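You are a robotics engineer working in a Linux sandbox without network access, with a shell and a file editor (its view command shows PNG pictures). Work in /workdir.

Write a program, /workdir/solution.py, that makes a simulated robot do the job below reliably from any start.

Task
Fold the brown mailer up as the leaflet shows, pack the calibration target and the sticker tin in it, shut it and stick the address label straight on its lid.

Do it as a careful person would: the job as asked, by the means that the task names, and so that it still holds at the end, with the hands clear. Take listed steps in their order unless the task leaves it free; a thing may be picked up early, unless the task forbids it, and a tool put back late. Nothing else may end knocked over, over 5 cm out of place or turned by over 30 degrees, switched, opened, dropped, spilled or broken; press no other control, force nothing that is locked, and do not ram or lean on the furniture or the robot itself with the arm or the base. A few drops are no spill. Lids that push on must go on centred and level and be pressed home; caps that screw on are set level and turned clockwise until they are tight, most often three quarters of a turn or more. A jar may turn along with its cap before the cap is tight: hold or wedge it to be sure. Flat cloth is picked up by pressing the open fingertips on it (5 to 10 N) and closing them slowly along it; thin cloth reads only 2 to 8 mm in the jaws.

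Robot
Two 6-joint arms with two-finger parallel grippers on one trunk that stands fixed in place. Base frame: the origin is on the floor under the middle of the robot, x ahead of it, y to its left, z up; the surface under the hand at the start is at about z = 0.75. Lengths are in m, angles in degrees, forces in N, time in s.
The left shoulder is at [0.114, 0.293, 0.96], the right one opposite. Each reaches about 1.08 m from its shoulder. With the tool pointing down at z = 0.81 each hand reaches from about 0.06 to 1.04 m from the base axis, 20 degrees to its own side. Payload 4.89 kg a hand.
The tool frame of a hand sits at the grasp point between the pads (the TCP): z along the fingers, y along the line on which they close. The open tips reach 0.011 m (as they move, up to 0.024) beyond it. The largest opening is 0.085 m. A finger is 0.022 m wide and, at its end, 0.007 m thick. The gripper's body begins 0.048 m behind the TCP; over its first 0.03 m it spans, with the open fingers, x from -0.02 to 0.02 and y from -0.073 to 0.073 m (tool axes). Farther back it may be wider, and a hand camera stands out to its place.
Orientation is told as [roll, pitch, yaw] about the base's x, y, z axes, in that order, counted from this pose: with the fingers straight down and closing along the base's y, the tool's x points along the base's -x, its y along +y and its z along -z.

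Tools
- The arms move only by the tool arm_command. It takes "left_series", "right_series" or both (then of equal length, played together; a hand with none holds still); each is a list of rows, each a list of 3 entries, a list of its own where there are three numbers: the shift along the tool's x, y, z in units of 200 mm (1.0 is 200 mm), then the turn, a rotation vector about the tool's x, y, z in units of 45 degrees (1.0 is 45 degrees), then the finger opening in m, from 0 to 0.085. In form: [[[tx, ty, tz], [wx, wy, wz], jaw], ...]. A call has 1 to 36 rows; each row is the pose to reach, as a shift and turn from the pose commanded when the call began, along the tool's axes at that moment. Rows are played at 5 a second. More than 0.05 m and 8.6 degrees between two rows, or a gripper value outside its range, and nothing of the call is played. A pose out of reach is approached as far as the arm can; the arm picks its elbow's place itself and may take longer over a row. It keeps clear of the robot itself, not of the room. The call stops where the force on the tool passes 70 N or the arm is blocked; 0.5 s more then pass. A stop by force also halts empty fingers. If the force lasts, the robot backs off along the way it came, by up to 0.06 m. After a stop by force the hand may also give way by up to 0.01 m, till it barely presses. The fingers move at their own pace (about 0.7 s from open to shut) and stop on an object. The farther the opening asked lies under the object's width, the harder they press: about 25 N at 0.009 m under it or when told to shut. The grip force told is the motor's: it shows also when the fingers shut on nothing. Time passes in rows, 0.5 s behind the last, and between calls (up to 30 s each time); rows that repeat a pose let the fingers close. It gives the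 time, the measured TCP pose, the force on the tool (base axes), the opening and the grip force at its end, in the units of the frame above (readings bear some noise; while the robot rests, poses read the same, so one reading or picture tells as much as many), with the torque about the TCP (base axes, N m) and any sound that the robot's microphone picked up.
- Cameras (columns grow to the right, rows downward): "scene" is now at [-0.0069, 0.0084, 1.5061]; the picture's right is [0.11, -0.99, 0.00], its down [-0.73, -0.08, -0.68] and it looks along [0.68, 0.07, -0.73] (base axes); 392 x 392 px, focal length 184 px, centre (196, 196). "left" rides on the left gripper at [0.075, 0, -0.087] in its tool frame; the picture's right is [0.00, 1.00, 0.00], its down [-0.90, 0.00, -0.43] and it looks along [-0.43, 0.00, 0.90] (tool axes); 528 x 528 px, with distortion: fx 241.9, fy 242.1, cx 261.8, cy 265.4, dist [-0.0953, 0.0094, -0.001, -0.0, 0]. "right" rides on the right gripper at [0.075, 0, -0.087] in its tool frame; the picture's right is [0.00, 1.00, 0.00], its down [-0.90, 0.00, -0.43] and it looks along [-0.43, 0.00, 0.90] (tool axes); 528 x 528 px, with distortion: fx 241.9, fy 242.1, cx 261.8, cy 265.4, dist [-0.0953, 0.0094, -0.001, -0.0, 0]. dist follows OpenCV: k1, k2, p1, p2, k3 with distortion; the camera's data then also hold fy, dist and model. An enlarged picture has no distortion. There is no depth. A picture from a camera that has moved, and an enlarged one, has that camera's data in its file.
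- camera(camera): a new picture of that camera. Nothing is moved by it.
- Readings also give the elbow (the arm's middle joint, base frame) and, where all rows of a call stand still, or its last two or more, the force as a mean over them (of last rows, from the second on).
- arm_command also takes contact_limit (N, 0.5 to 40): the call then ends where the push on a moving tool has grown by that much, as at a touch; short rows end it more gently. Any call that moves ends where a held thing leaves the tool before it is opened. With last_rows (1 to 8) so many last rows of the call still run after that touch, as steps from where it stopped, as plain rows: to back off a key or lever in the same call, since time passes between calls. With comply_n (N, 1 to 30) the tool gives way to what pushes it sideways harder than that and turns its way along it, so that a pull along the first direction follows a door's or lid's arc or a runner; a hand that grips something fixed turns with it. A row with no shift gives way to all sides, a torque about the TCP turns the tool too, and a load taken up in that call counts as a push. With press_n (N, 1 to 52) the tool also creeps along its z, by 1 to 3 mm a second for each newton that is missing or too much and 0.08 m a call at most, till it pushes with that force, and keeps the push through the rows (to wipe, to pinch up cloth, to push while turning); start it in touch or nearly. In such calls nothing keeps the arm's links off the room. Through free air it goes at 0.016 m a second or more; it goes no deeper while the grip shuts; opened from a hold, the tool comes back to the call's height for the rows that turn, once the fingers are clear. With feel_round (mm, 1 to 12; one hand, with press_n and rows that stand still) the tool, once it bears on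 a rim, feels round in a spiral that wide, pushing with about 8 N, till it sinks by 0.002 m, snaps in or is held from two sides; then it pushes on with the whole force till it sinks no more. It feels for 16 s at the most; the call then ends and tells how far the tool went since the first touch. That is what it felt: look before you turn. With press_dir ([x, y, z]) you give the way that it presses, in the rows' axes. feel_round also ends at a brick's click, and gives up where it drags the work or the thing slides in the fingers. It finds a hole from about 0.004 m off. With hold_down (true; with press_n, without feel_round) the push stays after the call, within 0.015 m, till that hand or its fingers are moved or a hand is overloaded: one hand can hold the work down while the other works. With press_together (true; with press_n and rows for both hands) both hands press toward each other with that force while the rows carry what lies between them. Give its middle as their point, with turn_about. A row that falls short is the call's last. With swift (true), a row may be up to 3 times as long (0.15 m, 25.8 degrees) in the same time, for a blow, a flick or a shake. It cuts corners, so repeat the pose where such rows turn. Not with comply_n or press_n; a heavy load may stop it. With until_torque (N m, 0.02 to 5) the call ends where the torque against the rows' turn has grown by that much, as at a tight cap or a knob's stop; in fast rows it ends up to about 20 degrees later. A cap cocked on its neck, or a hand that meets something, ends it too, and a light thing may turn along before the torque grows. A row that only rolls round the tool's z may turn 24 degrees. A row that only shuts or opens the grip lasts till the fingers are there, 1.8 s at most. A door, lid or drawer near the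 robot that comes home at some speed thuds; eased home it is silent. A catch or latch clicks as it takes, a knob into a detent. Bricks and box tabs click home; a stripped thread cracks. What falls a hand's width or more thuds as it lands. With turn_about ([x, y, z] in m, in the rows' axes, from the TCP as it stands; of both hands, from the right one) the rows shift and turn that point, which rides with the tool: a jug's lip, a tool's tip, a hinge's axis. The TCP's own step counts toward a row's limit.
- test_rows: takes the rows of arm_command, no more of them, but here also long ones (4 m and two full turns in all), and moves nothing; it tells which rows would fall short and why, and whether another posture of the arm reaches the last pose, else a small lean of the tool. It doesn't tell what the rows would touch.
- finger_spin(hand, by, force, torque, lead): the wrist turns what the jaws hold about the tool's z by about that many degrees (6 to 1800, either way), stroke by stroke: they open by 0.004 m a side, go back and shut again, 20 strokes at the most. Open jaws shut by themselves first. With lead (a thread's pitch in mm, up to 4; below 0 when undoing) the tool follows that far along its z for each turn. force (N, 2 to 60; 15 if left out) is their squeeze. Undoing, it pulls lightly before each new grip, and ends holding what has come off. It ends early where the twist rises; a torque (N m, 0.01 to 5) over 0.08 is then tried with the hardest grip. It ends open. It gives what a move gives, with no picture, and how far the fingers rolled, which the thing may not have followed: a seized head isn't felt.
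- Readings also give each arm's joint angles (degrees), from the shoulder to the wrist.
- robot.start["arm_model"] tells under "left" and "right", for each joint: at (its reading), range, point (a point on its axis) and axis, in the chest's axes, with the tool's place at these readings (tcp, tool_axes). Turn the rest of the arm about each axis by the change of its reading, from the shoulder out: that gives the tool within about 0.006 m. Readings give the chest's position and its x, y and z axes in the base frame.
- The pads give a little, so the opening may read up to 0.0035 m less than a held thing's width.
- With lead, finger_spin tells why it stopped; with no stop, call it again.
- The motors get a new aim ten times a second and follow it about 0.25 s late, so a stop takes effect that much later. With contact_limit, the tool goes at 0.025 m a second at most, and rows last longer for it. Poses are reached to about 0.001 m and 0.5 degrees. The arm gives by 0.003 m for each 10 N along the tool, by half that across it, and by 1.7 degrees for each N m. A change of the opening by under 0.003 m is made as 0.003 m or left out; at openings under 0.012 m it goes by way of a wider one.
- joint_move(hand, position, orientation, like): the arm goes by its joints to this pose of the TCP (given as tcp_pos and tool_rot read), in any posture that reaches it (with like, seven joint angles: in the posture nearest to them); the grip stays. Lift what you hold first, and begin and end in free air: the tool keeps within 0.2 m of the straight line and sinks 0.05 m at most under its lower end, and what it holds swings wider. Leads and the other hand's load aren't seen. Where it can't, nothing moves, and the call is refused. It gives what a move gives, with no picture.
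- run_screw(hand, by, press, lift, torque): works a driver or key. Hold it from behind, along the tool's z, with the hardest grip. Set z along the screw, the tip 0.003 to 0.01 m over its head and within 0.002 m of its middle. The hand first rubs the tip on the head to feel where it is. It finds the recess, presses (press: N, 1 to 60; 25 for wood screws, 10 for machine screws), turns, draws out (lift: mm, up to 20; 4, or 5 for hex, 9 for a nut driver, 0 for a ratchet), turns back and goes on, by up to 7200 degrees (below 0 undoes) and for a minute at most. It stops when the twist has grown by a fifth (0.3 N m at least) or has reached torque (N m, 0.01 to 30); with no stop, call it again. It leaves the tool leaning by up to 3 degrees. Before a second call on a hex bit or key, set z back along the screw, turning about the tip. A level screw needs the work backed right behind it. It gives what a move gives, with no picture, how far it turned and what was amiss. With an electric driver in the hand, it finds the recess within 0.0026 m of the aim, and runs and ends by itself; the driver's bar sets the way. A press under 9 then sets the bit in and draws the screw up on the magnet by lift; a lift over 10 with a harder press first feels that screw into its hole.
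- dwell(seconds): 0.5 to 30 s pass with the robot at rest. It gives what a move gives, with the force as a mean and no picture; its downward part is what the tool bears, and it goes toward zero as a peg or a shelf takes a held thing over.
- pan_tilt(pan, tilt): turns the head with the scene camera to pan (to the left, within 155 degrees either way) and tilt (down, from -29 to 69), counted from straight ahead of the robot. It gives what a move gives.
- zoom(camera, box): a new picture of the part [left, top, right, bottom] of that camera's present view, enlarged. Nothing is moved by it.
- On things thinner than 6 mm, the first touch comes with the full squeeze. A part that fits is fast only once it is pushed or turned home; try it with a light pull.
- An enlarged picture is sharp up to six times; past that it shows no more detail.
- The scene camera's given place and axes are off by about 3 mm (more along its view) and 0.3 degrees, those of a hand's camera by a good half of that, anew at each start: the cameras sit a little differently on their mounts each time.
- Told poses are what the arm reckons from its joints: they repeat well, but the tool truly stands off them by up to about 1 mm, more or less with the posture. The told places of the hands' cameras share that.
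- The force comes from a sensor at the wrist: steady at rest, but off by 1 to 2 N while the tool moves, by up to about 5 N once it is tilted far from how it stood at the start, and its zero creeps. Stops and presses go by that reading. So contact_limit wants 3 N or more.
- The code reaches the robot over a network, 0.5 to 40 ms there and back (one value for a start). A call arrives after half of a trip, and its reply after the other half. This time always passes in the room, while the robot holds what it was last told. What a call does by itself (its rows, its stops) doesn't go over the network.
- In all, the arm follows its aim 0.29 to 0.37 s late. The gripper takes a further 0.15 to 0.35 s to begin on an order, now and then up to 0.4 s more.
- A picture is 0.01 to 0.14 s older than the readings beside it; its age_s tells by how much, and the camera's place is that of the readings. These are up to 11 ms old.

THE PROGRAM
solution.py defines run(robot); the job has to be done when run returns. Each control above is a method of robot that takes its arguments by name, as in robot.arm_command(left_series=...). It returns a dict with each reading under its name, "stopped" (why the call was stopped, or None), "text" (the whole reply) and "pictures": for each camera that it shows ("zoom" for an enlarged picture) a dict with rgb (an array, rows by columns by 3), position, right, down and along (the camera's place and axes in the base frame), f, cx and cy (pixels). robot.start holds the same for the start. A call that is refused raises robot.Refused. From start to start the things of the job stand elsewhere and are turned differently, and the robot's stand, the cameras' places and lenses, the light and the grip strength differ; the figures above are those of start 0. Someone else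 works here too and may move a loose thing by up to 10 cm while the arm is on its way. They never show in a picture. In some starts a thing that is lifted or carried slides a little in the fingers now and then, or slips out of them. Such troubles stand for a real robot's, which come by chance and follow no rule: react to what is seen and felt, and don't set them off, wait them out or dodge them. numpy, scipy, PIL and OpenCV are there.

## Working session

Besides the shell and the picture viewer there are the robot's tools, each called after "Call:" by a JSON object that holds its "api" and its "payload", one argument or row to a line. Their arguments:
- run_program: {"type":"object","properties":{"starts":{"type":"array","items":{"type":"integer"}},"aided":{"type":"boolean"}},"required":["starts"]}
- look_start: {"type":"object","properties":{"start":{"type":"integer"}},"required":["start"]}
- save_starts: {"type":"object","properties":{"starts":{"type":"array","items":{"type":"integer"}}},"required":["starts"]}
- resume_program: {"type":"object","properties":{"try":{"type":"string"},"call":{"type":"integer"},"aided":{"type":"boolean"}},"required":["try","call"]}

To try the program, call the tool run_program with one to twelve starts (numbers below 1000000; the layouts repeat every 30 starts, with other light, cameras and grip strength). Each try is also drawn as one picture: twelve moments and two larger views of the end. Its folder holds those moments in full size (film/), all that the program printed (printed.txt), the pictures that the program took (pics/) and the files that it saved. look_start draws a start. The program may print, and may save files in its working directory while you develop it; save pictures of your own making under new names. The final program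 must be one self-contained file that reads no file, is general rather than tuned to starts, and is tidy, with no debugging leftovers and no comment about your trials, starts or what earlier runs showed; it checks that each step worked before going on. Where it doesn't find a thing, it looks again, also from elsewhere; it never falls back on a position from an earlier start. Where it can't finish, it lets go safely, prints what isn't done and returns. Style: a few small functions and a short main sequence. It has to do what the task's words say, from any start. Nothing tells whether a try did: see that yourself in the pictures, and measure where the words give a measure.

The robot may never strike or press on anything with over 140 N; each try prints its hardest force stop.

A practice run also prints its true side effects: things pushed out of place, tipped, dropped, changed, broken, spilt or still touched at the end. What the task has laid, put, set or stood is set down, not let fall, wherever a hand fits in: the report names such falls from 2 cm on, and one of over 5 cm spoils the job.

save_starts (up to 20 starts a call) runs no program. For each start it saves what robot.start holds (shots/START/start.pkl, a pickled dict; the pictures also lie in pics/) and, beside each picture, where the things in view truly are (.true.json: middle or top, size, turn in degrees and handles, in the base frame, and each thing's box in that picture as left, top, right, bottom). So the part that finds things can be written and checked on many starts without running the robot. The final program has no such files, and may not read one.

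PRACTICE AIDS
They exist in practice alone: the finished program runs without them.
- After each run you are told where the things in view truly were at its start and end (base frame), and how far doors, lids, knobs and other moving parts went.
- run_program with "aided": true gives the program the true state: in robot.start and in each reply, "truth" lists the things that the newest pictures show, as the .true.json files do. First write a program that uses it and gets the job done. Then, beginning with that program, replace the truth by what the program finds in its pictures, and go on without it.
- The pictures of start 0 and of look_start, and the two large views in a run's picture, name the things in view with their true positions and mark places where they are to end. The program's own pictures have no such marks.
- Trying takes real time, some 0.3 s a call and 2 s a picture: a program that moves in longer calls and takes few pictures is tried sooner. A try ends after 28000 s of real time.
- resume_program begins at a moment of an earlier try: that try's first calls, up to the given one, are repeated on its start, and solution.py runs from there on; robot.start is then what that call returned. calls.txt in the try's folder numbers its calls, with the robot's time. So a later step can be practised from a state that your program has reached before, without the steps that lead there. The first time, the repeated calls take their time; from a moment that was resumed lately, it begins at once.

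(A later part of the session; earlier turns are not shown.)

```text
truly, at the start (base frame, m): brown mailer middle [0.719, -0.059, 0.751], turned -121.0 degrees; calibration target middle [0.738, 0.283, 0.766], turned 179.0 degrees; brown mailer inside top [0.722, -0.061, 0.753], turned -121.0 degrees; sticker tin middle [0.729, 0.198, 0.766], turned 167.0 degrees; address label middle [0.692, -0.36, 0.825], turned -60.0 degrees; brown mailer right front ear middle [0.596, -0.111, 0.751], turned to -0.0 degrees (shut 90.0, open 0.0); brown mailer right inner wall middle [0.626, -0.215, 0.751], turned to -0.0 degrees (shut 90.0, open 0.0); brown mailer right wall top middle [0.642, -0.188, 0.751], turned to -0.0 degrees (shut 90.0, open 0.0); kitting board middle [0.734, 0.245, 0.754], turned 174.0 degrees; brown mailer right outer wall middle [0.659, -0.16, 0.751], turned to -0.0 degrees (shut 90.0, open 0.0); brown mailer right back ear middle [0.732, -0.192, 0.751], turned to 0.0 degrees (shut 90.0, open 0.0); brown mailer front wall middle [0.65, -0.018, 0.751], turned to 0.0 degrees (shut 90.0, open 0.0); brown mailer left front ear middle [0.706, 0.073, 0.751], turned to -0.0 degrees (shut 90.0, open 0.0); label feeder middle [0.745, -0.33, 0.787], turned -60.0 degrees; brown mailer left inner wall middle [0.812, 0.096, 0.751], turned to -0.0 degrees (shut 90.0, open 0.0); brown mailer back wall middle [0.788, -0.101, 0.751], turned to -0.0 degrees (shut 90.0, open 0.0)
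truly, at the end (base frame, m): address label middle [0.613, -0.057, 0.809], turned -89.0 degrees; brown mailer right wall top middle [0.615, -0.123, 0.81], turned to 83.5 degrees (shut 90.0, open 0.0); brown mailer left wall top middle [0.613, 0.047, 0.81], turned to 86.1 degrees (shut 90.0, open 0.0); brown mailer right lid wing middle [0.616, -0.113, 0.786], turned to 94.8 degrees (shut 90.0, open 0.0); brown mailer left lid wing middle [0.614, 0.037, 0.786], turned to 95.7 degrees (shut 90.0, open 0.0); brown mailer right outer wall middle [0.615, -0.126, 0.781], turned to 89.6 degrees (shut 90.0, open 0.0); brown mailer left outer wall middle [0.613, 0.051, 0.781], turned to 89.5 degrees (shut 90.0, open 0.0); brown mailer right inner wall middle [0.615, -0.119, 0.782], turned to 95.8 degrees (shut 90.0, open 0.0); brown mailer left inner wall middle [0.613, 0.044, 0.782], turned to 93.1 degrees (shut 90.0, open 0.0); brown mailer lid middle [0.614, -0.038, 0.807], turned to 91.5 degrees (shut 90.0, open 0.0); brown mailer front wall middle [0.562, -0.038, 0.78], turned to 89.3 degrees (shut 90.0, open 0.0); brown mailer tuck flap middle [0.565, -0.038, 0.779], turned to 88.0 degrees (shut 90.0, open 0.0); brown mailer back wall middle [0.665, -0.037, 0.781], turned to 91.1 degrees (shut 90.0, open 0.0); label feeder middle [0.745, -0.33, 0.787], turned -60.0 degrees; kitting board middle [0.734, 0.25, 0.754], turned 172.0 degrees
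truly, parts that move: brown mailer right front ear turns from 90 (shut) to 0 (open) degrees: -0 at the start, -9.8 to 109.5 on the way, 89.4 at the end; brown mailer right inner wall turns from 90 (shut) to 0 (open) degrees: -0 at the start, -0 to 110.1 on the way, 95.8 at the end; brown mailer right wall top turns from 90 (shut) to 0 (open) degrees: -0 at the start, -1 to 91.3 on the way, 83.5 at the end; brown mailer right outer wall turns from 90 (shut) to 0 (open) degrees: -0 at the start, -0 to 90.4 on the way, 89.6 at the end; brown mailer right back ear turns from 90 (shut) to 0 (open) degrees: 0 at the start, -27.9 to 113.6 on the way, 89.5 at the end; brown mailer front wall turns from 90 (shut) to 0 (open) degrees: 0 at the start, 0 to 139.5 on the way, 89.3 at the end; brown mailer left front ear turns from 90 (shut) to 0 (open) degrees: -0 at the start, -9.8 to 114.4 on the way, 89.4 at the end; brown mailer left inner wall turns from 90 (shut) to 0 (open) degrees: -0 at the start, -0 to 109.4 on the way, 93.1 at the end
The mailer is folded, packed, shut and labelled.

start 213: the program ran to its end; ended at 548 s after 284 calls; force stops 0; side effects: none; picture: runs/073_start213/film.png
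truly, at the start (base frame, m): brown mailer middle [0.606, 0.056, 0.751], turned -73.0 degrees; calibration target middle [0.691, 0.407, 0.766], turned -141.0 degrees; brown mailer inside top [0.61, 0.057, 0.753], turned -73.0 degrees; sticker tin middle [0.74, 0.336, 0.766], turned -153.0 degrees; address label middle [0.618, -0.344, 0.825], turned -100.0 degrees; kitting board middle [0.713, 0.375, 0.754], turned -146.0 degrees; brown mailer left inner wall middle [0.554, 0.229, 0.751], turned to -0.0 degrees (shut 90.0, open 0.0); brown mailer left wall top middle [0.563, 0.199, 0.751], turned to -0.0 degrees (shut 90.0, open 0.0); brown mailer right front ear middle [0.562, -0.07, 0.751], turned to -0.0 degrees (shut 90.0, open 0.0); brown mailer left outer wall middle [0.573, 0.168, 0.751], turned to -0.0 degrees (shut 90.0, open 0.0); brown mailer left back ear middle [0.651, 0.181, 0.751], turned to 0.0 degrees (shut 90.0, open 0.0); brown mailer right inner wall middle [0.659, -0.118, 0.751], turned to -0.0 degrees (shut 90.0, open 0.0); brown mailer right wall top middle [0.65, -0.088, 0.751], turned to -0.0 degrees (shut 90.0, open 0.0); brown mailer right outer wall middle [0.64, -0.057, 0.751], turned to -0.0 degrees (shut 90.0, open 0.0); brown mailer left lid wing middle [0.731, 0.196, 0.751], turned to 0.0 degrees (shut 90.0, open 0.0); brown mailer left front ear middle [0.5, 0.136, 0.751], turned to -0.0 degrees (shut 90.0, open 0.0)
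truly, at the end (base frame, m): address label middle [0.551, 0.04, 0.809], turned -92.0 degrees; brown mailer right wall top middle [0.55, -0.025, 0.81], turned to 86.3 degrees (shut 90.0, open 0.0); brown mailer left wall top middle [0.553, 0.146, 0.81], turned to 87.3 degrees (shut 90.0, open 0.0); brown mailer right lid wing middle [0.552, -0.014, 0.786], turned to 95.9 degrees (shut 90.0, open 0.0); brown mailer right outer wall middle [0.55, -0.028, 0.781], turned to 89.5 degrees (shut 90.0, open 0.0); brown mailer left lid wing middle [0.554, 0.135, 0.786], turned to 95.9 degrees (shut 90.0, open 0.0); brown mailer right inner wall middle [0.55, -0.021, 0.782], turned to 92.9 degrees (shut 90.0, open 0.0); brown mailer left outer wall middle [0.554, 0.149, 0.781], turned to 89.5 degrees (shut 90.0, open 0.0); brown mailer left inner wall middle [0.553, 0.142, 0.782], turned to 92.0 degrees (shut 90.0, open 0.0); brown mailer lid middle [0.552, 0.06, 0.807], turned to 91.5 degrees (shut 90.0, open 0.0); brown mailer back wall middle [0.603, 0.06, 0.781], turned to 91.1 degrees (shut 90.0, open 0.0); brown mailer front wall middle [0.5, 0.061, 0.78], turned to 89.3 degrees (shut 90.0, open 0.0); brown mailer tuck flap middle [0.503, 0.061, 0.779], turned to 88.0 degrees (shut 90.0, open 0.0); kitting board middle [0.713, 0.375, 0.754], turned -146.0 degrees; label feeder middle [0.678, -0.355, 0.787], turned -100.0 degrees
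truly, parts that move: brown mailer left inner wall turns from 90 (shut) to 0 (open) degrees: -0 at the start, -0 to 110.1 on the way, 92 at the end; brown mailer left wall top turns from 90 (shut) to 0 (open) degrees: -0 at the start, -0 to 98.2 on the way, 87.3 at the end; brown mailer right front ear turns from 90 (shut) to 0 (open) degrees: -0 at the start, -13.1 to 115.2 on the way, 89.4 at the end; brown mailer left outer wall turns from 90 (shut) to 0 (open) degrees: -0 at the start, -0 to 90.4 on the way, 89.5 at the end; brown mailer left back ear turns from 90 (shut) to 0 (open) degrees: 0 at the start, -33.9 to 112.7 on the way, 89.4 at the end; brown mailer right inner wall turns from 90 (shut) to 0 (open) degrees: -0 at the start, -0 to 109.1 on the way, 92.9 at the end; brown mailer right wall top turns from 90 (shut) to 0 (open) degrees: -0 at the start, -0.9 to 95.8 on the way, 86.3 at the end; brown mailer right outer wall turns from 90 (shut) to 0 (open) degrees: -0 at the start, -0.1 to 90.4 on the way, 89.5 at the end
The mailer is folded, packed, shut and labelled.

start 214: the program ran to its end; ended at 546 s after 282 calls; force stops 0; side effects: none; picture: runs/073_start214/film.png
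truly, at the start (base frame, m): brown mailer middle [0.635, 0.08, 0.751], turned -104.0 degrees; calibration target middle [0.701, 0.436, 0.766], turned -68.0 degrees; brown mailer inside top [0.639, 0.079, 0.753], turned -104.0 degrees; sticker tin middle [0.783, 0.462, 0.766], turned -80.0 degrees; address label middle [0.649, -0.209, 0.825], turned -128.0 degrees; brown mailer right inner wall middle [0.591, -0.096, 0.751], turned to -0.0 degrees (shut 90.0, open 0.0); label feeder middle [0.697, -0.247, 0.787], turned -128.0 degrees; brown mailer right wall top middle [0.599, -0.066, 0.751], turned to -0.0 degrees (shut 90.0, open 0.0); brown mailer right outer wall middle [0.606, -0.034, 0.751], turned to -0.0 degrees (shut 90.0, open 0.0); brown mailer right back ear middle [0.686, -0.044, 0.751], turned to 0.0 degrees (shut 90.0, open 0.0); brown mailer right front ear middle [0.532, -0.005, 0.751], turned to -0.0 degrees (shut 90.0, open 0.0); brown mailer right lid wing middle [0.766, -0.054, 0.751], turned to 0.0 degrees (shut 90.0, open 0.0); brown mailer back wall middle [0.713, 0.06, 0.751], turned to -0.0 degrees (shut 90.0, open 0.0); kitting board middle [0.738, 0.448, 0.754], turned -73.0 degrees; brown mailer front wall middle [0.557, 0.099, 0.751], turned to 0.0 degrees (shut 90.0, open 0.0); brown mailer lid middle [0.79, 0.041, 0.751], turned to -0.0 degrees (shut 90.0, open 0.0)
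truly, at the end (base frame, m): address label middle [0.56, 0.042, 0.809], turned -91.0 degrees; brown mailer right wall top middle [0.559, -0.024, 0.81], turned to 84.3 degrees (shut 90.0, open 0.0); brown mailer left wall top middle [0.562, 0.147, 0.81], turned to 87.7 degrees (shut 90.0, open 0.0); brown mailer right lid wing middle [0.561, -0.013, 0.786], turned to 96.5 degrees (shut 90.0, open 0.0); brown mailer left lid wing middle [0.563, 0.137, 0.786], turned to 94.9 degrees (shut 90.0, open 0.0); brown mailer right outer wall middle [0.559, -0.027, 0.781], turned to 89.5 degrees (shut 90.0, open 0.0); brown mailer left outer wall middle [0.562, 0.15, 0.781], turned to 89.5 degrees (shut 90.0, open 0.0); brown mailer right inner wall middle [0.559, -0.02, 0.782], turned to 94.9 degrees (shut 90.0, open 0.0); brown mailer left inner wall middle [0.562, 0.143, 0.782], turned to 91.6 degrees (shut 90.0, open 0.0); brown mailer lid middle [0.561, 0.061, 0.807], turned to 91.5 degrees (shut 90.0, open 0.0); brown mailer back wall middle [0.612, 0.061, 0.781], turned to 91.2 degrees (shut 90.0, open 0.0); brown mailer front wall middle [0.509, 0.062, 0.78], turned to 89.3 degrees (shut 90.0, open 0.0); brown mailer tuck flap middle [0.512, 0.062, 0.779], turned to 88.0 degrees (shut 90.0, open 0.0); label feeder middle [0.697, -0.247, 0.787], turned -128.0 degrees; kitting board middle [0.738, 0.448, 0.754], turned -73.0 degrees
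truly, parts that move: brown mailer right inner wall turns from 90 (shut) to 0 (open) degrees: -0 at the start, -0 to 110.1 on the way, 94.9 at the end; brown mailer right wall top turns from 90 (shut) to 0 (open) degrees: -0 at the start, -0.9 to 92.2 on the way, 84.3 at the end; brown mailer right outer wall turns from 90 (shut) to 0 (open) degrees: -0 at the start, -0 to 90.4 on the way, 89.5 at the end; brown mailer right back ear turns from 90 (shut) to 0 (open) degrees: 0 at the start, -27.8 to 114.8 on the way, 89.5 at the end; brown mailer right front ear turns from 90 (shut) to 0 (open) degrees: -0 at the start, -13 to 114.2 on the way, 89.4 at the end; brown mailer right lid wing turns from 90 (shut) to 0 (open) degrees: 0 at the start, 0 to 168.8 on the way, 96.5 at the end; brown mailer back wall turns from 90 (shut) to 0 (open) degrees: -0 at the start, -0 to 148.3 on the way, 91.2 at the end; brown mailer front wall turns from 90 (shut) to 0 (open) degrees: 0 at the start, 0 to 141 on the way, 89.3 at the end
The mailer is folded, packed, shut and labelled.

start 215: the program ran to its end; ended at 556 s after 284 calls; force stops 0; side effects: none; picture: runs/073_start215/film.png
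truly, at the start (base frame, m): brown mailer middle [0.658, 0.045, 0.751], turned -155.0 degrees; calibration target middle [0.754, 0.312, 0.766], turned -94.0 degrees; brown mailer inside top [0.66, 0.042, 0.753], turned -155.0 degrees; sticker tin middle [0.838, 0.298, 0.766], turned -106.0 degrees; address label middle [0.727, -0.349, 0.825], turned -113.0 degrees; brown mailer right lid wing middle [0.635, -0.141, 0.751], turned to 0.0 degrees (shut 90.0, open 0.0); brown mailer right back ear middle [0.593, -0.071, 0.751], turned to 0.0 degrees (shut 90.0, open 0.0); brown mailer lid middle [0.724, -0.1, 0.751], turned to -0.0 degrees (shut 90.0, open 0.0); brown mailer tuck flap middle [0.756, -0.168, 0.751], turned to -0.0 degrees (shut 90.0, open 0.0); brown mailer back wall middle [0.692, -0.028, 0.751], turned to -0.0 degrees (shut 90.0, open 0.0); brown mailer right outer wall middle [0.551, -0.003, 0.751], turned to -0.0 degrees (shut 90.0, open 0.0); brown mailer right wall top middle [0.522, -0.017, 0.751], turned to -0.0 degrees (shut 90.0, open 0.0); brown mailer right inner wall middle [0.493, -0.03, 0.751], turned to -0.0 degrees (shut 90.0, open 0.0); label feeder middle [0.784, -0.372, 0.787], turned -113.0 degrees; brown mailer left lid wing middle [0.814, -0.059, 0.751], turned to 0.0 degrees (shut 90.0, open 0.0); brown mailer left back ear middle [0.789, 0.018, 0.751], turned to 0.0 degrees (shut 90.0, open 0.0)
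truly, at the end (base frame, m): address label middle [0.606, 0.038, 0.809], turned -89.0 degrees; brown mailer left wall top middle [0.605, 0.144, 0.81], turned to 86.2 degrees (shut 90.0, open 0.0); brown mailer right wall top middle [0.606, -0.026, 0.81], turned to 89.1 degrees (shut 90.0, open 0.0); brown mailer left lid wing middle [0.606, 0.134, 0.786], turned to 94.6 degrees (shut 90.0, open 0.0); brown mailer right lid wing middle [0.607, -0.015, 0.786], turned to 96.7 degrees (shut 90.0, open 0.0); brown mailer left outer wall middle [0.605, 0.148, 0.781], turned to 89.5 degrees (shut 90.0, open 0.0); brown mailer right outer wall middle [0.606, -0.029, 0.781], turned to 89.5 degrees (shut 90.0, open 0.0); brown mailer left inner wall middle [0.605, 0.141, 0.782], turned to 93.0 degrees (shut 90.0, open 0.0); brown mailer right inner wall middle [0.606, -0.022, 0.781], turned to 90.2 degrees (shut 90.0, open 0.0); brown mailer lid middle [0.606, 0.059, 0.807], turned to 91.5 degrees (shut 90.0, open 0.0); brown mailer front wall middle [0.554, 0.059, 0.78], turned to 89.3 degrees (shut 90.0, open 0.0); brown mailer tuck flap middle [0.557, 0.059, 0.779], turned to 88.0 degrees (shut 90.0, open 0.0); brown mailer back wall middle [0.657, 0.059, 0.781], turned to 91.1 degrees (shut 90.0, open 0.0); kitting board middle [0.791, 0.306, 0.754], turned -99.0 degrees; label feeder middle [0.784, -0.372, 0.787], turned -113.0 degrees
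truly, parts that move: brown mailer right lid wing turns from 90 (shut) to 0 (open) degrees: 0 at the start, 0 to 169.1 on the way, 96.7 at the end; brown mailer right back ear turns from 90 (shut) to 0 (open) degrees: 0 at the start, -39.2 to 116.9 on the way, 89.4 at the end; brown mailer lid turns from 90 (shut) to 0 (open) degrees: -0 at the start, -0 to 91.5 on the way, 91.5 at the end; brown mailer tuck flap turns from 90 (shut) to 0 (open) degrees: -0 at the start, -2.9 to 104.5 on the way, 88 at the end; brown mailer back wall turns from 90 (shut) to 0 (open) degrees: -0 at the start, -0 to 151.3 on the way, 91.1 at the end; brown mailer right outer wall turns from 90 (shut) to 0 (open) degrees: -0 at the start, -0 to 90.4 on the way, 89.5 at the end; brown mailer right wall top turns from 90 (shut) to 0 (open) degrees: -0 at the start, -1 to 98 on the way, 89.1 at the end; brown mailer right inner wall turns from 90 (shut) to 0 (open) degrees: -0 at the start, -0 to 110.2 on the way, 90.2 at the end
The mailer is folded, packed, shut and labelled.
```

```bash
cd /workdir; ls runs/073_start207 runs/073_start207/pics; cat runs/073_start207/printed.txt; cat runs/073_start207/calls.txt | cut -c1-200; cat src/b_vis.py
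```

```text
runs/073_start207:
calls.txt
film
film.png
pics
printed.txt
solution.py

runs/073_start207/pics:
000_left.json
000_left.png
000_right.json
000_right.png
000_scene.json
000_scene.png
004_left.json
004_left.png
005_right.json
005_right.png
008_left.json
008_left.png
009_right.json
009_right.png
013_left.json
013_left.png
014_right.json
014_right.png
Stopped because the mailer, the kitting board, the label feeder or the table's edge is not in sight. Not done: fold the mailer, pack the calibration target, pack the sticker tin, shut the lid, stick the label on.
1 4.3 s arm_command
2 5.3 s dwell
3 5.3 s camera
4 5.4 s camera
5 8.5 s arm_command
6 9.6 s dwell
7 9.6 s camera
8 9.6 s camera
9 14.1 s arm_command
10 15.1 s dwell
11 15.1 s camera
12 15.1 s camera
13 18.9 s arm_command
14 20.9 s arm_command
# ---------------------------------------------------------------- seeing

def card_cue(r, g, b):
    return ramp((r - b) / (r + b + 0.05), 0.05, 0.19)


def tin_cue(r, g, b):
    return ramp((b - g) / (b + g + 0.05), 0.12, 0.24)


def board_cue(r, g, b):
    return ramp(g, 0.8, 0.55) * ramp(b - r, -0.06, 0.0)


def dark_cue(r, g, b):
    return ramp(np.maximum(r, b), 0.75, 0.35)


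def ink_cue(r, g, b):
    return ramp(np.log(g + 0.02), -0.4, -1.2)


def white_cue(r, g, b):
    return ramp(np.minimum(r, b), 0.45, 0.85)


class View:
    """A picture freed of distortion and colour cast, with the place of its camera."""

    def __init__(self, name, picture, mount, white, hands):
        self.name, self.mount = name, mount
        self.eye = np.array(picture['position']) * 1000
        self.axes = np.array([picture['right'], picture['down'], picture['along']])
        self.K = np.array([[picture['f'], 0, picture['cx'] - 0.5],
                           [0, picture.get('fy', picture['f']), picture['cy'] - 0.5], [0, 0, 1]])
        rgb = np.dstack([picture['rgb'], np.ones(picture['rgb'].shape[:2])]).astype(np.float32)
        if 'dist' in picture:
            rgb = cv2.undistort(rgb, self.K, np.array(picture['dist'], float))
        self.size = rgb.shape[:2]
        self.clear = (rgb[..., 3] > 0.99) * (1 - self.cover([s for h in hands for s in gripper_shape(h)]))
        self.rgb = cv2.GaussianBlur(rgb[..., :3], (0, 0), 0.7)
        table = self.table_colour()
        self.white = table if white is None else white * np.clip(table[2] / white[2], 0.8, 1.3)
        self.rgb /= self.white

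    def pixel(self, points, mount=None):
        mount = self.mount if mount is None else mount
        q = ((points - self.eye) @ self.axes.T - mount[:3]) @ turn(mount[3:], 1) @ self.K.T
        return q[..., :2] / np.maximum(q[..., 2:], 10)

    def cover(self, solids):
        mask = np.zeros(self.size, np.uint8)
        for solid in solids:
            hull = cv2.convexHull(np.clip(self.pixel(solid) * 8, -1e5, 1e5).astype(np.int32))
            cv2.fillConvexPoly(mask, hull, 1, shift=3)
        return mask.astype(np.float32)

    def table_colour(self):
        work_area = prism(rectangle(400, 950, -500, 600), TABLE, TABLE)
        colours = self.rgb[self.cover([work_area]) * self.clear > 0]
        require(len(colours) > 100, 'the camera does not see the table')
        low, high = np.percentile(colours[:, 2], (75, 92))
        return np.median(colours[(colours[:, 2] >= low) & (colours[:, 2] <= high)], axis=0)

    def cue(self, kind):
        return kind(*self.rgb.transpose(2, 0, 1)).astype(np.float32)

    def outline(self, solids, spacing=4):
        """Points on the silhouette, as weights on the solids' corners, and their outward normals."""
        corners = np.vstack(solids)
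        pixels, unit, first, weights, normals = self.pixel(corners), np.eye(len(corners)), 0, [], []
        for solid in solids:
            hull = first + cv2.convexHull(pixels[first:first + len(solid)].astype(np.float32), returnPoints=False)[:, 0]
            first += len(solid)
            for a, b in zip(hull, np.roll(hull, -1)):
                along = pixels[b] - pixels[a]
                count = int(min(np.hypot(*along), 400) / spacing)
                for t in (np.arange(count) + 0.5) / max(count, 1):
                    weights.append(unit[a] * (1 - t) + unit[b] * t)
                    normals.append(np.array([along[1], -along[0]]) / np.hypot(*along))
        weights, normals = np.reshape(weights, (-1, len(corners))), np.reshape(normals, (-1, 2))
        outer = sample(self.cover(solids), self.pixel(weights @ corners) + 2.5 * normals) < 0.3
        return weights[outer], normals[outer]

    def edges(self, cue, pixels, normals, reach):
        """How far along each normal the cue ends, and whether that stretch is in clear view."""
        offsets = np.arange(-reach - 1, reach + 2)
        path = pixels[:, None] + offsets[:, None] * normals[:, None]
        profile = sample(self.cue(cue), path)
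        fall = np.maximum(profile[:, :-2] - profile[:, 2:], 0)
        offsets = offsets[1:-1]
        best = (fall * (1 - 0.4 * np.abs(offsets) / reach)).argmax(axis=1)
        peak = fall * (np.abs(offsets - offsets[best, None]) <= 2)
        found = peak.sum(axis=1) > 0.9
        offset = np.where(found, peak @ offsets / (peak.sum(axis=1) + 1e-9), np.nan)
        return offset, sample(self.clear, path).min(axis=1) > 0.9


def sample(image, pixels):
    """The image's values at these pixels; zero outside it."""
    return map_coordinates(image, [pixels[..., 1], pixels[..., 0]], order=1)


Sighting = namedtuple('Sighting', 'frame folds support')
REACHES, PRIOR_WEIGHT = (10, 6, 4, 3), 8


def search(views, cue, solids, around, reach, yaws, pitch):
    """The frame, out of a grid of them, in which the shape's outline best follows the cue."""
    steps = np.arange(-reach, reach + 1, pitch)
    shifts = np.array([(x, y, 0) for x in steps for y in steps])
    score = np.zeros((len(yaws), len(shifts)))
    for view in views:
        blur = max(0.5 * pitch * view.K[0, 0] / np.linalg.norm(view.eye - around.origin), 1)
        image = cv2.GaussianBlur((view.cue(cue) - 0.5) * view.clear, (0, 0), blur)
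        for k, yaw in enumerate(yaws):
            placed = [Frame(around.x, around.y, yaw).point(solid) for solid in solids]
            weights, normals = view.outline(placed, spacing=max(4, 3 * blur))
            pixels = view.pixel((weights @ np.vstack(placed))[None] + shifts[:, None])
            step = 2 * blur * normals
            score[k] += (sample(image, pixels - step) - sample(image, pixels + step)).sum(axis=1) / (len(normals) + 5)
    k, best = np.unravel_index(score.argmax(), score.shape)
    return Frame(*(around.origin + shifts[best])[:2], yaws[k])


def refine(views, cue, shape, frame, folds=(), loose=(), mounts=None, reaches=REACHES):
    """Fit the frame, the loose folds and, if given, the cameras' mounts to the cue's edges."""
    folds, cameras = dict(folds), list(mounts or ())
    first = np.array([frame.x, frame.y, frame.yaw, 0, *(folds[n] for n in loose), *np.zeros(6 * len(cameras))])
    spread = np.array([60, 60, 20, 1, *[15] * len(loose), *[1, 1, 1, 0.1, 0.1, 0.1] * len(cameras)])
    leeway = np.array([np.inf] * 4 + [18] * len(loose) + [np.inf] * 6 * len(cameras))

    def solids(x):
        return [Frame(*x[:3]).point(solid) for solid in shape({**folds, **dict(zip(loose, x[4:]))})]

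    def mount(x, view):
        changes = dict(zip(cameras, x[4 + len(loose):].reshape(-1, 6)))
        return view.mount + changes.get(view.name, 0)

    def misses(x):
        corners = np.vstack(solids(x))
        return np.concatenate([((view.pixel(weights @ corners, mount(x, view)) - edge) * normals).sum(axis=1) + x[3]
                               for view, weights, normals, edge in matches])

    def costs(x):
        return np.concatenate([misses(x), np.tile((x - first) / spread, PRIOR_WEIGHT)])

    x = first
    for reach in reaches:
        matches, expected, placed = [], 0, solids(x)
        for view in views:
            weights, normals = view.outline(placed)
            pixels = view.pixel(weights @ np.vstack(placed), mount(x, view))
            offset, clear = view.edges(cue, pixels, normals, reach)
            use = clear & np.isfinite(offset)
            matches.append((view, weights[use], normals[use], (pixels + offset[:, None] * normals)[use]))
            expected += clear.sum()
        x = least_squares(costs, x, bounds=(first - leeway, first + leeway), loss='cauchy', f_scale=reach / 4,
                          x_scale=spread, max_nfev=8).x
    support = (np.abs(misses(x)) < 1.5).sum() / (expected + 5)
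    if mounts:
        mounts.update({view.name: mount(x, view) for view in views})
    return Sighting(Frame(*x[:3]), {**folds, **dict(zip(loose, x[4:]))}, support)


def find_edge(views):
    """The table's front edge, as a frame whose u runs along it; None if it is not seen."""
    xs, slopes, ys = np.arange(330, 680.0), np.arange(-8, 8, 0.2), np.arange(-400, 501, 20.0)
    score = np.zeros((len(slopes), len(xs) - 6))
    for view in views:
        for k, slope in enumerate(slopes):
            line = np.stack(np.broadcast_arrays(xs[:, None] - ys * sin(slope) / cos(slope), ys, TABLE), axis=-1)
            light, clear = (sample(image, view.pixel(line)) for image in (view.rgb[..., 1], view.clear))
            score[k] += (np.tanh((light[6:] - light[:-6]) * 2) * clear[6:] * clear[:-6]).sum(axis=1)
    k, best = np.unravel_index(score.argmax(), score.shape)
    return Frame(xs[best + 3], 0, slopes[k] - 90) if score.max() > 5 else None
```

```bash
cd /workdir; cat src/a_geo.py src/d_place.py; cat dev/vt.py; cat dev/vall.py
```

```text
"""Fold the mailer, pack it, shut it and label it.

Lengths are in mm and angles in degrees. In the mailer's own frame u runs to the right along its
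long side, v towards the lid and w up from the table.
"""
import re
from collections import namedtuple
from contextlib import suppress
from functools import partial
from itertools import product

import cv2
import numpy as np
from scipy.ndimage import map_coordinates
from scipy.optimize import least_squares
from scipy.spatial.transform import Rotation

TABLE, REACH = 750.0, 900.0
U, V, W = np.eye(3)
SIDE = {'left': -1, 'right': 1}
OTHER = {'left': 'right', 'right': 'left'}
DOWN = np.diag([-1.0, 1.0, -1.0])
TIP = np.array([(x, y, z) for a, b, z in ((11, 7, 0), (7, 12.5, -6)) for x in (-a, a) for y in (-b, b)])

Pose = namedtuple('Pose', 'p R jaw')


class Failed(Exception):
    """A step did not work."""


def require(condition, trouble):
    if not condition:
        raise Failed(trouble)


# ---------------------------------------------------------------- geometry

def sin(angle):
    return np.sin(np.radians(angle))


def cos(angle):
    return np.cos(np.radians(angle))


def wrap(angle, period=360):
    return (angle + period / 2) % period - period / 2


def ramp(x, start, end):
    return np.clip((x - start) / (end - start), 0, 1)


def turn(axis, angle):
    return cv2.Rodrigues(np.radians(angle) * np.asarray(axis, float))[0]


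def pointing(z, camera):
    """Tool axes with the fingers along z and the camera on the given side."""
    z = z / np.linalg.norm(z)
    y = np.cross(z, camera)
    y /= np.linalg.norm(y)
    return np.column_stack([np.cross(y, z), y, z])


def lean(du=0, dv=0, camera=-V):
    """Tool axes pointing down, with the wrist leaning towards +u and +v by these angles."""
    return pointing(-np.array([sin(du) / cos(du), sin(dv) / cos(dv), 1]), camera)


def finger_reach(jaw):
    """How far the fingertips stand beyond the TCP at this opening."""
    return np.sqrt(57.5 ** 2 - (jaw / 2 - 5.5) ** 2) - 33.5


def against(point, push, R):
    """Where the middle of the shut fingertips is when their leading corner pushes on a point."""
    corners = TIP @ R.T
    lead = corners @ push
    weight = np.exp((lead - lead.max()) / 1.5)
    corner = weight @ corners / weight.sum()
    return np.asarray(point, float) - corner + push * (corner @ push - lead.max())


def shifted(pose, by, jaw=None):
    return Pose(pose.p + by, pose.R, pose.jaw if jaw is None else jaw)


class Frame:
    """A place on the table and a turn about the vertical."""

    def __init__(self, x, y, yaw):
        self.x, self.y, self.yaw = x, y, yaw
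        self.origin = np.array([x, y, TABLE])
        self.R = turn(W, yaw)

    def point(self, p):
        return self.origin + np.asarray(p, float) @ self.R.T

    def local(self, p):
        return (p - self.origin) @ self.R

    def moved(self, du=0, dv=0, dyaw=0):
        return Frame(*self.point((du, dv, 0))[:2], self.yaw + dyaw)

    def pose(self, tip, R, jaw=0):
        """The pose that puts the fingertips here."""
        R = self.R @ R
        return Pose(self.point(tip) - R[:, 2] * finger_reach(jaw), R, jaw)


# ---------------------------------------------------------------- shapes, as lists of convex solids

def prism(outline, bottom, top):
    return np.array([(u, v, w) for w in (bottom, top) for u, v in outline], float)


def rectangle(u0, u1, v0, v1):
    return [(u0, v0), (u1, v0), (u1, v1), (u0, v1)]


def cuboid(length, width, bottom, top):
    return [prism(rectangle(-length / 2, length / 2, -width / 2, width / 2), bottom, top)]


def mailer_panels():
    """For each panel: the panel it hangs on, a point on its crease, the crease's axis, its outline."""
    ear = [(85, 54), (128.5, 54), (131.5, 57), (131.5, 91), (107, 105), (85, 106.5)]
    wing = [(76.8, 112), (92, 115.5), (103, 123), (115, 137), (125, 155), (125.3, 183.5), (76.8, 201)]
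    tuck = [(72.5, 209.3), (72.5, 240), (66, 254), (53, 259.5)]
    panels = {'base': (None, None, None, rectangle(-88.3, 88.3, -51.5, 51.5)),
              'front': ('base', -51.5 * V, -U, rectangle(-85, 85, -108.8, -51.5)),
              'back': ('base', 51.5 * V, U, rectangle(-85, 85, 51.5, 109.5)),
              'lid': ('back', 109.5 * V, U, rectangle(-76.8, 76.8, 109.5, 209.3)),
              'tuck': ('lid', 209.3 * V, U, tuck + [(-u, v) for u, v in tuck[::-1]])}
    sided = {'front ear': ('front', [(u, -v) for u, v in ear]), 'back ear': ('back', ear), 'wing': ('lid', wing),
             'outer': ('base', rectangle(88.3, 146.3, -52.7, 52.7)),
             'top': ('{} outer', rectangle(146.3, 153.1, -49, 49)),
             'inner': ('{} top', [(153.1, -49), (207.8, -45.8), (207.8, 45.8), (153.1, 49)])}
    for hand, s in SIDE.items():
        for name, (parent, shape) in sided.items():
            panels[f'{hand} {name}'] = (parent.format(hand), s * shape[0][0] * U, -s * V,
                                        [(s * u, v) for u, v in shape])
    return {name: (*panel[:3], prism(panel[3], 0, 3)) for name, panel in panels.items()}


PANELS = mailer_panels()


def mailer_shape(folds):
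    """The mailer with its creases bent by these angles."""
    placed, solids = {'base': (np.eye(3), np.zeros(3))}, []
    for name, (parent, crease, axis, solid) in PANELS.items():
        if parent:
            (R, t), bend, pivot = placed[parent], turn(axis, folds.get(name, 0)), crease + 1.5 * W
            placed[name] = R @ bend, t + R @ (pivot - bend @ pivot)
        solids.append(solid @ placed[name][0].T + placed[name][1])
    return solids


def ears(hand):
    return {f'{hand} front ear': 90, f'{hand} back ear': 90}


def side_wall(hand, angle=90):
    return {f'{hand} {strip}': angle for strip in ('outer', 'top', 'inner')}


SQUARES = [(8 * i - 32, 8 * j - 20, (i + j) % 2 == 0) for i in range(8) for j in range(5)]


def checker_shape(height):
    return [prism(rectangle(u, u + 8, v, v + 8), height, height) for u, v, dark in SQUARES if dark]


def gripper_shape(pose):
    gap, tip = pose.jaw / 2, finger_reach(pose.jaw)
    fingers = [np.vstack([prism(rectangle(-14, 14, s * (gap - 3), s * (gap + 16)), tip + 3, tip - 30),
                          prism(rectangle(-22, 22, s * 10, s * 78), -60, -70)]) for s in (-1, 1)]
    return [solid @ pose.R.T + pose.p for solid in fingers + cuboid(44, 60, -40, -70)]


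# ---------------------------------------------------------------- finding things

Block = namedtuple('Block', 'frame length width height')
Bench = namedtuple('Bench', 'edge board feeder')


def clearance(points, blocks):
    """How far each point is from the nearest block; negative inside one."""
    gaps = []
    for frame, length, width, height in blocks:
        beyond = np.abs(frame.local(points)) - (length / 2, width / 2, 0)
        beyond[..., 2] = np.where(points[..., 2] > TABLE, beyond[..., 2] - height, -1e3)
        gaps.append(np.linalg.norm(np.maximum(beyond, 0), axis=-1) + np.minimum(beyond.max(axis=-1), 0))
    return np.min(gaps, axis=0)


def obstacles(bench):
    """The board, the things on it, the feeder and its label."""
    return [Block(bench.board, 150, 190, 8), Block(bench.board, 100, 150, 25), Block(bench.feeder, 120, 118, 75),
            Block(bench.feeder.moved(0, -61), 72, 46, 76)]


def apart(a, b):
    """How far two frames differ, with a degree counted as 2 mm."""
    return max(np.hypot(a.x - b.x, a.y - b.y), 2 * abs(wrap(a.yaw - b.yaw)))


def best_of(sightings):
    return max(sightings, key=lambda seen: seen.support)


def locate(views, cue, solids, near, reach, yaws, pitch, reaches=REACHES):
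    return refine(views, cue, lambda _: solids, search(views, cue, solids, near, reach, yaws, pitch), reaches=reaches)


def overhead(place, distance, jaw=0, aside=0):
    """A pose for looking down at this place; it leans back where the place is far away."""
    R = lean(0, -20 * ramp(place.x, 600, 850))
    return Frame(place.x, place.y, -90).pose(aside * U - distance * R[:, 2], R, jaw)


def find_feeder(views, near, reach):
    """The feeder, turned so that its label sticks out towards -v; None if it is not seen."""
    seen = locate(views, dark_cue, cuboid(120, 118, 0, 75), near, reach, range(0, 90, 9), 12)
    sides = [seen.frame.moved(dyaw=90 * k) for k in range(4)]
    patch = prism(rectangle(-25, 25, -50, -43), 75, 75)
    light = [sum(sample(view.rgb[..., 1] * view.clear, view.pixel(side.point(patch))).mean() for view in views)
             for side in sides]
    return sides[np.argmax(light)] if seen.support > 0.3 else None


def survey(arms):
    """Find the table's edge, the board, the feeder and the flat mailer, and calibrate the hand cameras on it."""
    middle = Frame(660, 60, -90)
    for v, w in ((0, 370), (70, 420), (-70, 330)):
        arms.go({hand: [middle.pose((s * 200, v, w), lean())] for hand, s in SIDE.items()})
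        views = arms.look(*SIDE)
        blank = locate(views, card_cue, mailer_shape({}), middle, 210, range(0, 360, 6), 14)
        board = locate(views, board_cue, cuboid(150, 190, 0, 8), middle.moved(-330, 30), 200, range(0, 180, 9), 14)
        feeder = find_feeder(views, middle.moved(330, 10), 190)
        if blank.support < 0.6 or board.support < 0.5 or not feeder:
            continue
        over = Frame(min(blank.frame.moved(0, 50).x, 700), blank.frame.moved(0, 50).y, -90)
        arms.go({hand: [over.pose((s * 115, 0, 300), lean(camera=s * U))] for hand, s in SIDE.items()})
        views, mounts = views + arms.look(*SIDE), dict(arms.mounts)
        blank = refine(views, card_cue, mailer_shape, blank.frame, mounts=mounts)
        for view in views:
            view.mount = mounts[view.name]
        edge = find_edge(views)
        if blank.support > 0.7 and edge:
            arms.mounts = mounts
            return Bench(edge, board.frame, feeder), blank.frame
    raise Failed("the mailer, the kitting board, the label feeder or the table's edge is not in sight")


def sight_mailer(views, near, folds, reach=120):
    loose = [name for name in ('front', 'back', 'lid') if folds.get(name, 90) < 90]
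    seen = refine(views, card_cue, mailer_shape, near, folds, loose)
    if seen.support < 0.7:
        yaws = near.yaw + np.arange(-0.35 * reach, 0.35 * reach + 1, 6)
        found = search(views, card_cue, mailer_shape(folds), near, reach, yaws, 8)
        seen = best_of([seen, refine(views, card_cue, mailer_shape, found, folds, loose)])
    return seen


def misfit(views, f, folds):
    """By how many pixels the mailer's silhouette with these folds differs from the card in the pictures."""
    solids = [f.point(solid) for solid in mailer_shape(folds)]
    return sum((np.abs(view.cover(solids) - view.cue(card_cue)) * view.clear).sum() for view in views)


class Mailer:
    """Where the mailer was last seen, the station where it is worked on, and the folds that it has by now."""

    def __init__(self, arms, bench, frame):
        self.arms, self.bench, self.frame, self.station = arms, bench, frame, choose_station(bench)
        self.folds, self.views = {}, []

    def find(self, hands=tuple(SIDE), change=()):
        """Look at it from above with these hands; return whether its folds show this change."""
        for distance, reach in ((240, 120), (330, 240)):
            self.arms.go({hand: [overhead(self.frame, distance, aside=SIDE[hand] * 150)] for hand in hands})
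            views = self.arms.look(*hands)
            seen = sight_mailer(views, self.frame, {**self.folds, **dict(change)}, reach)
            if change and seen.support < 0.7:
                seen = best_of([seen, sight_mailer(views, self.frame, self.folds, reach)])
            if seen.support > 0.55:
                self.frame, self.views = seen.frame, views
                return all(misfit(views, seen.frame, {**seen.folds, name: change[name]})
                           < misfit(views, seen.frame, {**seen.folds, name: self.folds.get(name, 0)}) + 200
                           for name in change)
        raise Failed('the mailer is not in sight, or not folded as it should be by now')

    def place(self):
        """Bring it to its station, unless it is there: slid while it is flat, later on led by its front wall."""
        for _ in range(8):
            u, v, _ = self.station.local(self.frame.origin)
            if abs(u) < 15 and -8 < v < 20 and abs(wrap(self.frame.yaw - self.station.yaw)) < 7:
                return
            if not self.folds:
                self.arms.attempt(slide_to_station, self)
            elif self.arms.attempt(hold_front_wall, self.frame, self.station, 'left'):
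                self.frame = self.station
            self.find(['right'] if self.folds else SIDE)
        raise Failed("the mailer does not get to the table's edge")

    def fold(self, change, step, *args):
        """Repeat a step until it has gone through and is seen to have made this change."""
        for _ in range(3):
            self.place()
            went_through = self.arms.attempt(step, self.frame, *args)
            if self.find(change=change) and went_through:
                self.folds.update(change)
                return
        raise Failed(f'a step has failed three times ({", ".join(change)})')


# ---------------------------------------------------------------- sliding the flat mailer to the table's edge

def rim_points(solids, count):
    """Points along the lower and upper rims of prisms."""
    rims = [rim for solid in solids for rim in np.split(solid, 2)]
    return np.vstack([np.linspace(rim, np.roll(rim, 1, axis=0), count, endpoint=False).reshape(-1, 3) for rim in rims])


BLANK_RIM = rim_points([solid for name, solid in zip(PANELS, mailer_shape({})) if name not in ('base', 'back')], 4)
BLANK_RIM = BLANK_RIM[BLANK_RIM[:, 2] == 0]
HAND_ROOM = np.vstack([np.linspace((s * 150, 70, 10), (s * u, v, w), 12) for s in (-1, 1)
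                       for u, v, w in ((240, 50, 15), (256, 75, 55), (300, 20, 70), (335, -10, 70))]
                      + [np.linspace((-150, 200, 55), (-295, 225, 70), 8)])


def choose_station(bench):
    """The place for folding: the front wall overhangs the edge, with room for the flaps and the hands."""
    def merit(f):
        room = clearance(f.point(np.vstack([BLANK_RIM, HAND_ROOM])), obstacles(bench)).min()
        return min(room, 25) - abs(f.y - 60) / 25

    return max((bench.edge.moved(u, 22) for u in range(-220, 121, 5)), key=merit)


def plan_slide(start, goal, bench):
    """Frames that take the flat mailer to the goal, past the obstacles; the last stretch runs straight in."""
    near, swing = goal.moved(0, 25), wrap(goal.yaw - start.yaw)
    count = int(max(np.hypot(near.x - start.x, near.y - start.y) / 10, abs(swing) / 3.5)) + 5
    straight = np.linspace((start.x, start.y, start.yaw), (near.x, near.y, start.yaw + swing), count)
    detours = sin(np.outer(np.linspace(0, 180, count), (1, 2, 3, 4)))

    def costs(x):
        way = straight + detours @ x.reshape(-1, 3)
        frames = [Frame(*place) for place in way]
        rim = np.array([f.point(BLANK_RIM) for f in frames])
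        depth = bench.edge.local(np.array([f.origin for f in frames]))[:, 1]
        pinch = np.maximum(15 - clearance(rim, obstacles(bench)), 0)
        return np.concatenate([(np.diff(way, axis=0) * (1, 1, 2.5)).ravel(), 2 * np.linalg.norm(pinch, axis=1),
                               0.3 * np.maximum(165 * ramp(np.abs(way[:, 2] - way[-1, 2]), 10, 70) - depth, 0),
                               np.maximum(bench.edge.local(rim)[..., 1].max(axis=1) - 460, 0)])

    way = straight + detours @ least_squares(costs, np.zeros(12), max_nfev=20).x.reshape(-1, 3)
    return [Frame(*place) for place in way] + [goal.moved(0, v) for v in (15, 5, -2)]


def stretch(pose, hand):
    """The way from the shoulder to the wrist."""
    return pose.p - 242 * pose.R[:, 2] - (60, -420 * SIDE[hand], 960)


def within_reach(pose, hand):
    """Whether the arm is long enough for this upright pose, and its wrist rolls that far."""
    arm = stretch(pose, hand)
    yaw, bearing = (np.degrees(np.arctan2(y, x)) for x, y, _ in (-pose.R[:, 0], arm))
    return np.linalg.norm(arm) < REACH and max(abs(yaw), abs(yaw - bearing)) < 168


def cage_pose(f, hand, cage, gap, w):
    """A fingertip in the corner between an ear and a side flap; two opposite corners cage the mailer.

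    The wrist leans over the card, the more so the harder the corner is to reach.
    """
    swap, diagonal, camera = cage
    corner, tilt = SIDE[hand] * swap * (U + diagonal * V), 7
    for _ in range(30):
        R = lean(*(-corner * tilt)[:2], -SIDE[hand] * diagonal * camera * corner * tilt)
        du, dv, dw = (TIP[:4] @ R.T).max(axis=0)
        pose = f.pose(corner * (131.6 + du + gap, 51.5 + dv + gap, 0) + W * (w + dw), R)
        arm = stretch(pose, hand) @ f.R
        if np.linalg.norm(arm) < REACH:
            break
        tilt = np.clip(tilt + corner * arm / REACH, 1, 30)
    return pose


def cage_span(way, cage, bench):
    """For how many frames of the way this cage keeps the arms uncrossed and the fingers clear; and how near it lies."""
    pairs = [[cage_pose(f, hand, cage, 8, 0) for hand in SIDE] for f in way]
    tips = np.array([[pose.p * (1, 1, 0) + TABLE * W for pose in pair] for pair in pairs])
    board, _, *feeder = obstacles(bench)
    fine = ((tips[:, 0, 1] - tips[:, 1, 1] > 90) & [all(map(within_reach, pair, SIDE)) for pair in pairs]
            & (clearance(tips, [board]) > 22).all(axis=1) & (clearance(tips, feeder) > 55).all(axis=1))
    return np.argmin([*fine, False]), -round(max(map(np.linalg.norm, map(stretch, pairs[0], SIDE))))


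def slide_blank(arms, way, cage):
    """Push the flat mailer along the way, with the fingertips just off the table; return where it should now be."""
    def both(*places):
        return {hand: [cage_pose(f, hand, cage, gap, w) for f, gap, w in places] for hand in SIDE}

    arms.go(both((way[0], 8, 12)), step=25)
    if not arms.go(both((way[0], 8, 0.8)), step=3, contact_limit=5):
        arms.go(both((way[0], 4, 0.8), *[(f, 1.5, 0.8) for f in way + way[-1:]]), step=15, contact_limit=12)
    end = min(way, key=lambda f: sum(np.linalg.norm(pose.p - arms.pose(hand).p)
                                     for hand, (pose,) in both((f, 1.5, 0.8)).items()))
    arms.go(both((end, 5, 5), (end, 6, 110)))
    return end


def slide_to_station(arms, mailer):
    """Slide the flat mailer as far towards its station as one placing of the fingers allows."""
    f = mailer.frame
    way = plan_slide(f, mailer.station, mailer.bench)
    span, _, cage = max((*cage_span(way, cage, mailer.bench), cage) for cage in product((-1, 1), repeat=3))
    require(span > 2, 'there is no room for the fingers beside the flat mailer')
    arms.go({hand: [cage_pose(f, hand, cage, 8, 130), cage_pose(f, hand, cage, 8, 70)] for hand in SIDE})
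    seen = sight_mailer(arms.look(*SIDE), f, {})
    require(seen.support > 0.4 and apart(seen.frame, f) < 7, 'the mailer is not where it was')
    mailer.frame = slide_blank(arms, way[:span], cage)


import pickle,json,glob,time,sys
from PIL import Image
for n in ('a_geo','b_vis'): exec(open(f'/workdir/src/{n}.py').read())
np.set_printoptions(precision=2,suppress=True,linewidth=200)
def truth(s):
    d={}
    for f in glob.glob(f'/workdir/shots/{s}/pics/*.true.json'):
        for t in json.load(open(f))['things']: d[t['name']]=t
    return d
def tf(t): return Frame(t['centre'][0]*1000,t['centre'][1]*1000,t['yaw'])
def start_views(s):
    st=pickle.load(open(f'/workdir/shots/{s}/start.pkl','rb'))
    H=[Pose(np.array(st[h+'_tcp_pos'])*1000,Rotation.from_euler('xyz',st[h+'_tool_rot'],degrees=True).as_matrix()@DOWN,85) for h in SIDE]
    return {c:View(c,st['pictures'][c],np.zeros(6),H) for c in ('left','right','scene')}
def err(f,g,per=360): return np.array([f.x-g.x,f.y-g.y,wrap(f.yaw-g.yaw,per)])
def draw(view,solids,cue=None,k=1):
    im=np.clip(view.rgb*200,0,255).astype(np.uint8) if cue is None else np.dstack([view.cue(cue)*255]*3).astype(np.uint8)
    im[view.clear<.5]=im[view.clear<.5]//2+np.array([60,0,0],np.uint8)
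    im=cv2.resize(im,None,fx=k,fy=k,interpolation=cv2.INTER_CUBIC)
    if solids:
        w,n=view.outline(solids)
        for q in (view.pixel(w@np.vstack(solids))+.5)*k-.5: cv2.circle(im,(int(round(q[0])),int(round(q[1]))),0,(0,255,0),-1)
    return im
import sys,re,os; os.environ['OMP_NUM_THREADS']='1'; sys.path.insert(0,'/workdir/dev')
from rp import *
from multiprocessing import Pool
S._P=types.SimpleNamespace(n=0,truth={},echo=False); S.log=lambda *a:None
def model(T):
    t={S._NAMES[k[13:]]:x['now'] for k,x in T.items() if 'now' in x and k[13:] in S._NAMES}; F={}
    if t.get('front',0)>40: F['front']=85
    if t.get('back',0)>20: F.update(back=40 if t['back']<60 else 86,lid=0)
    for h in SIDE:
        H=h[0].upper()
        if t.get(H+'fe',0)>50: F.update(ears(h))
        if t.get(H+'in',0)>50: F.update(side_wall(h))
        if t.get(H+'wing',0)>50: F[h+' wing']=92
    if 'left inner' in F and 'right inner' in F: F.update(front=90,back=90)
    if t.get('lid',0)>50: F.update(lid=91,tuck=90)
    return F
def one(run):
    L=open(f'/workdir/runs/{run}/log.txt').read().split('\n'); R=rec(run); out=[]
    cams=[n for n,c in enumerate(R) if c[0]=='camera']
    V4=[view(run,n) for n in cams[:4]]; mounts={h:np.zeros(6) for h in SIDE}
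    for x in V4: x.mount=np.zeros(6)
    s=refine(V4,card_cue,mailer_shape,tf(run,cams[0]),mounts=mounts)
    for x in V4: x.mount=mounts[x.name]
    e=find_edge(V4); print(run,'edge',e and (e.x,round(e.yaw,1)),'sup %.2f'%s.support,*mounts.values(),flush=True); seen=set()
    for k,l in enumerate(L):
        m=re.match(r'\s+#(\d+) (mailer|covered|label) ',l)
        if not m or m[1] in seen or m[2]=='label' and 'tilt3' not in l[:80].replace('tilt3 ',''): continue
        n=int(m[1]); seen.add(m[1]); ns=[n-1,n] if R[n-1][0]=='camera' else [n]
        vs=[view(run,k) for k in ns]; F=model(truth(run,n)); f=tf(run,n)
        for x in vs: x.mount=mounts[x.name]
        s=sight_mailer(vs,f.moved(2,3,1),F); out.append((m[2] if m[2]!='mailer' else f'{len(F)} folds',run,n,*f.local(s.frame.origin)[:2],wrap(s.frame.yaw-f.yaw),s.support))
    return out
if __name__=='__main__':
    runs=sys.argv[1:] or '039_start13 039_start2 046_start10 046_start11 050_start12 050_start4 050_start41 050_start5 050_start6'.split()
    A=sum(Pool(2).map(one,runs),[])
    for kind in sorted({a[0] for a in A}):
        B=[a for a in A if a[0]==kind]; E=np.array([a[3:] for a in B]); w=B[E[:,3].argmin()]
        print(f'{kind:9s} n={len(B)} mean',E[:,:3].mean(0),'max',np.abs(E[:,:3]).max(0),'sup %.2f min %.2f'%(E[:,3].mean(),E[:,3].min()),w[1:3])
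```

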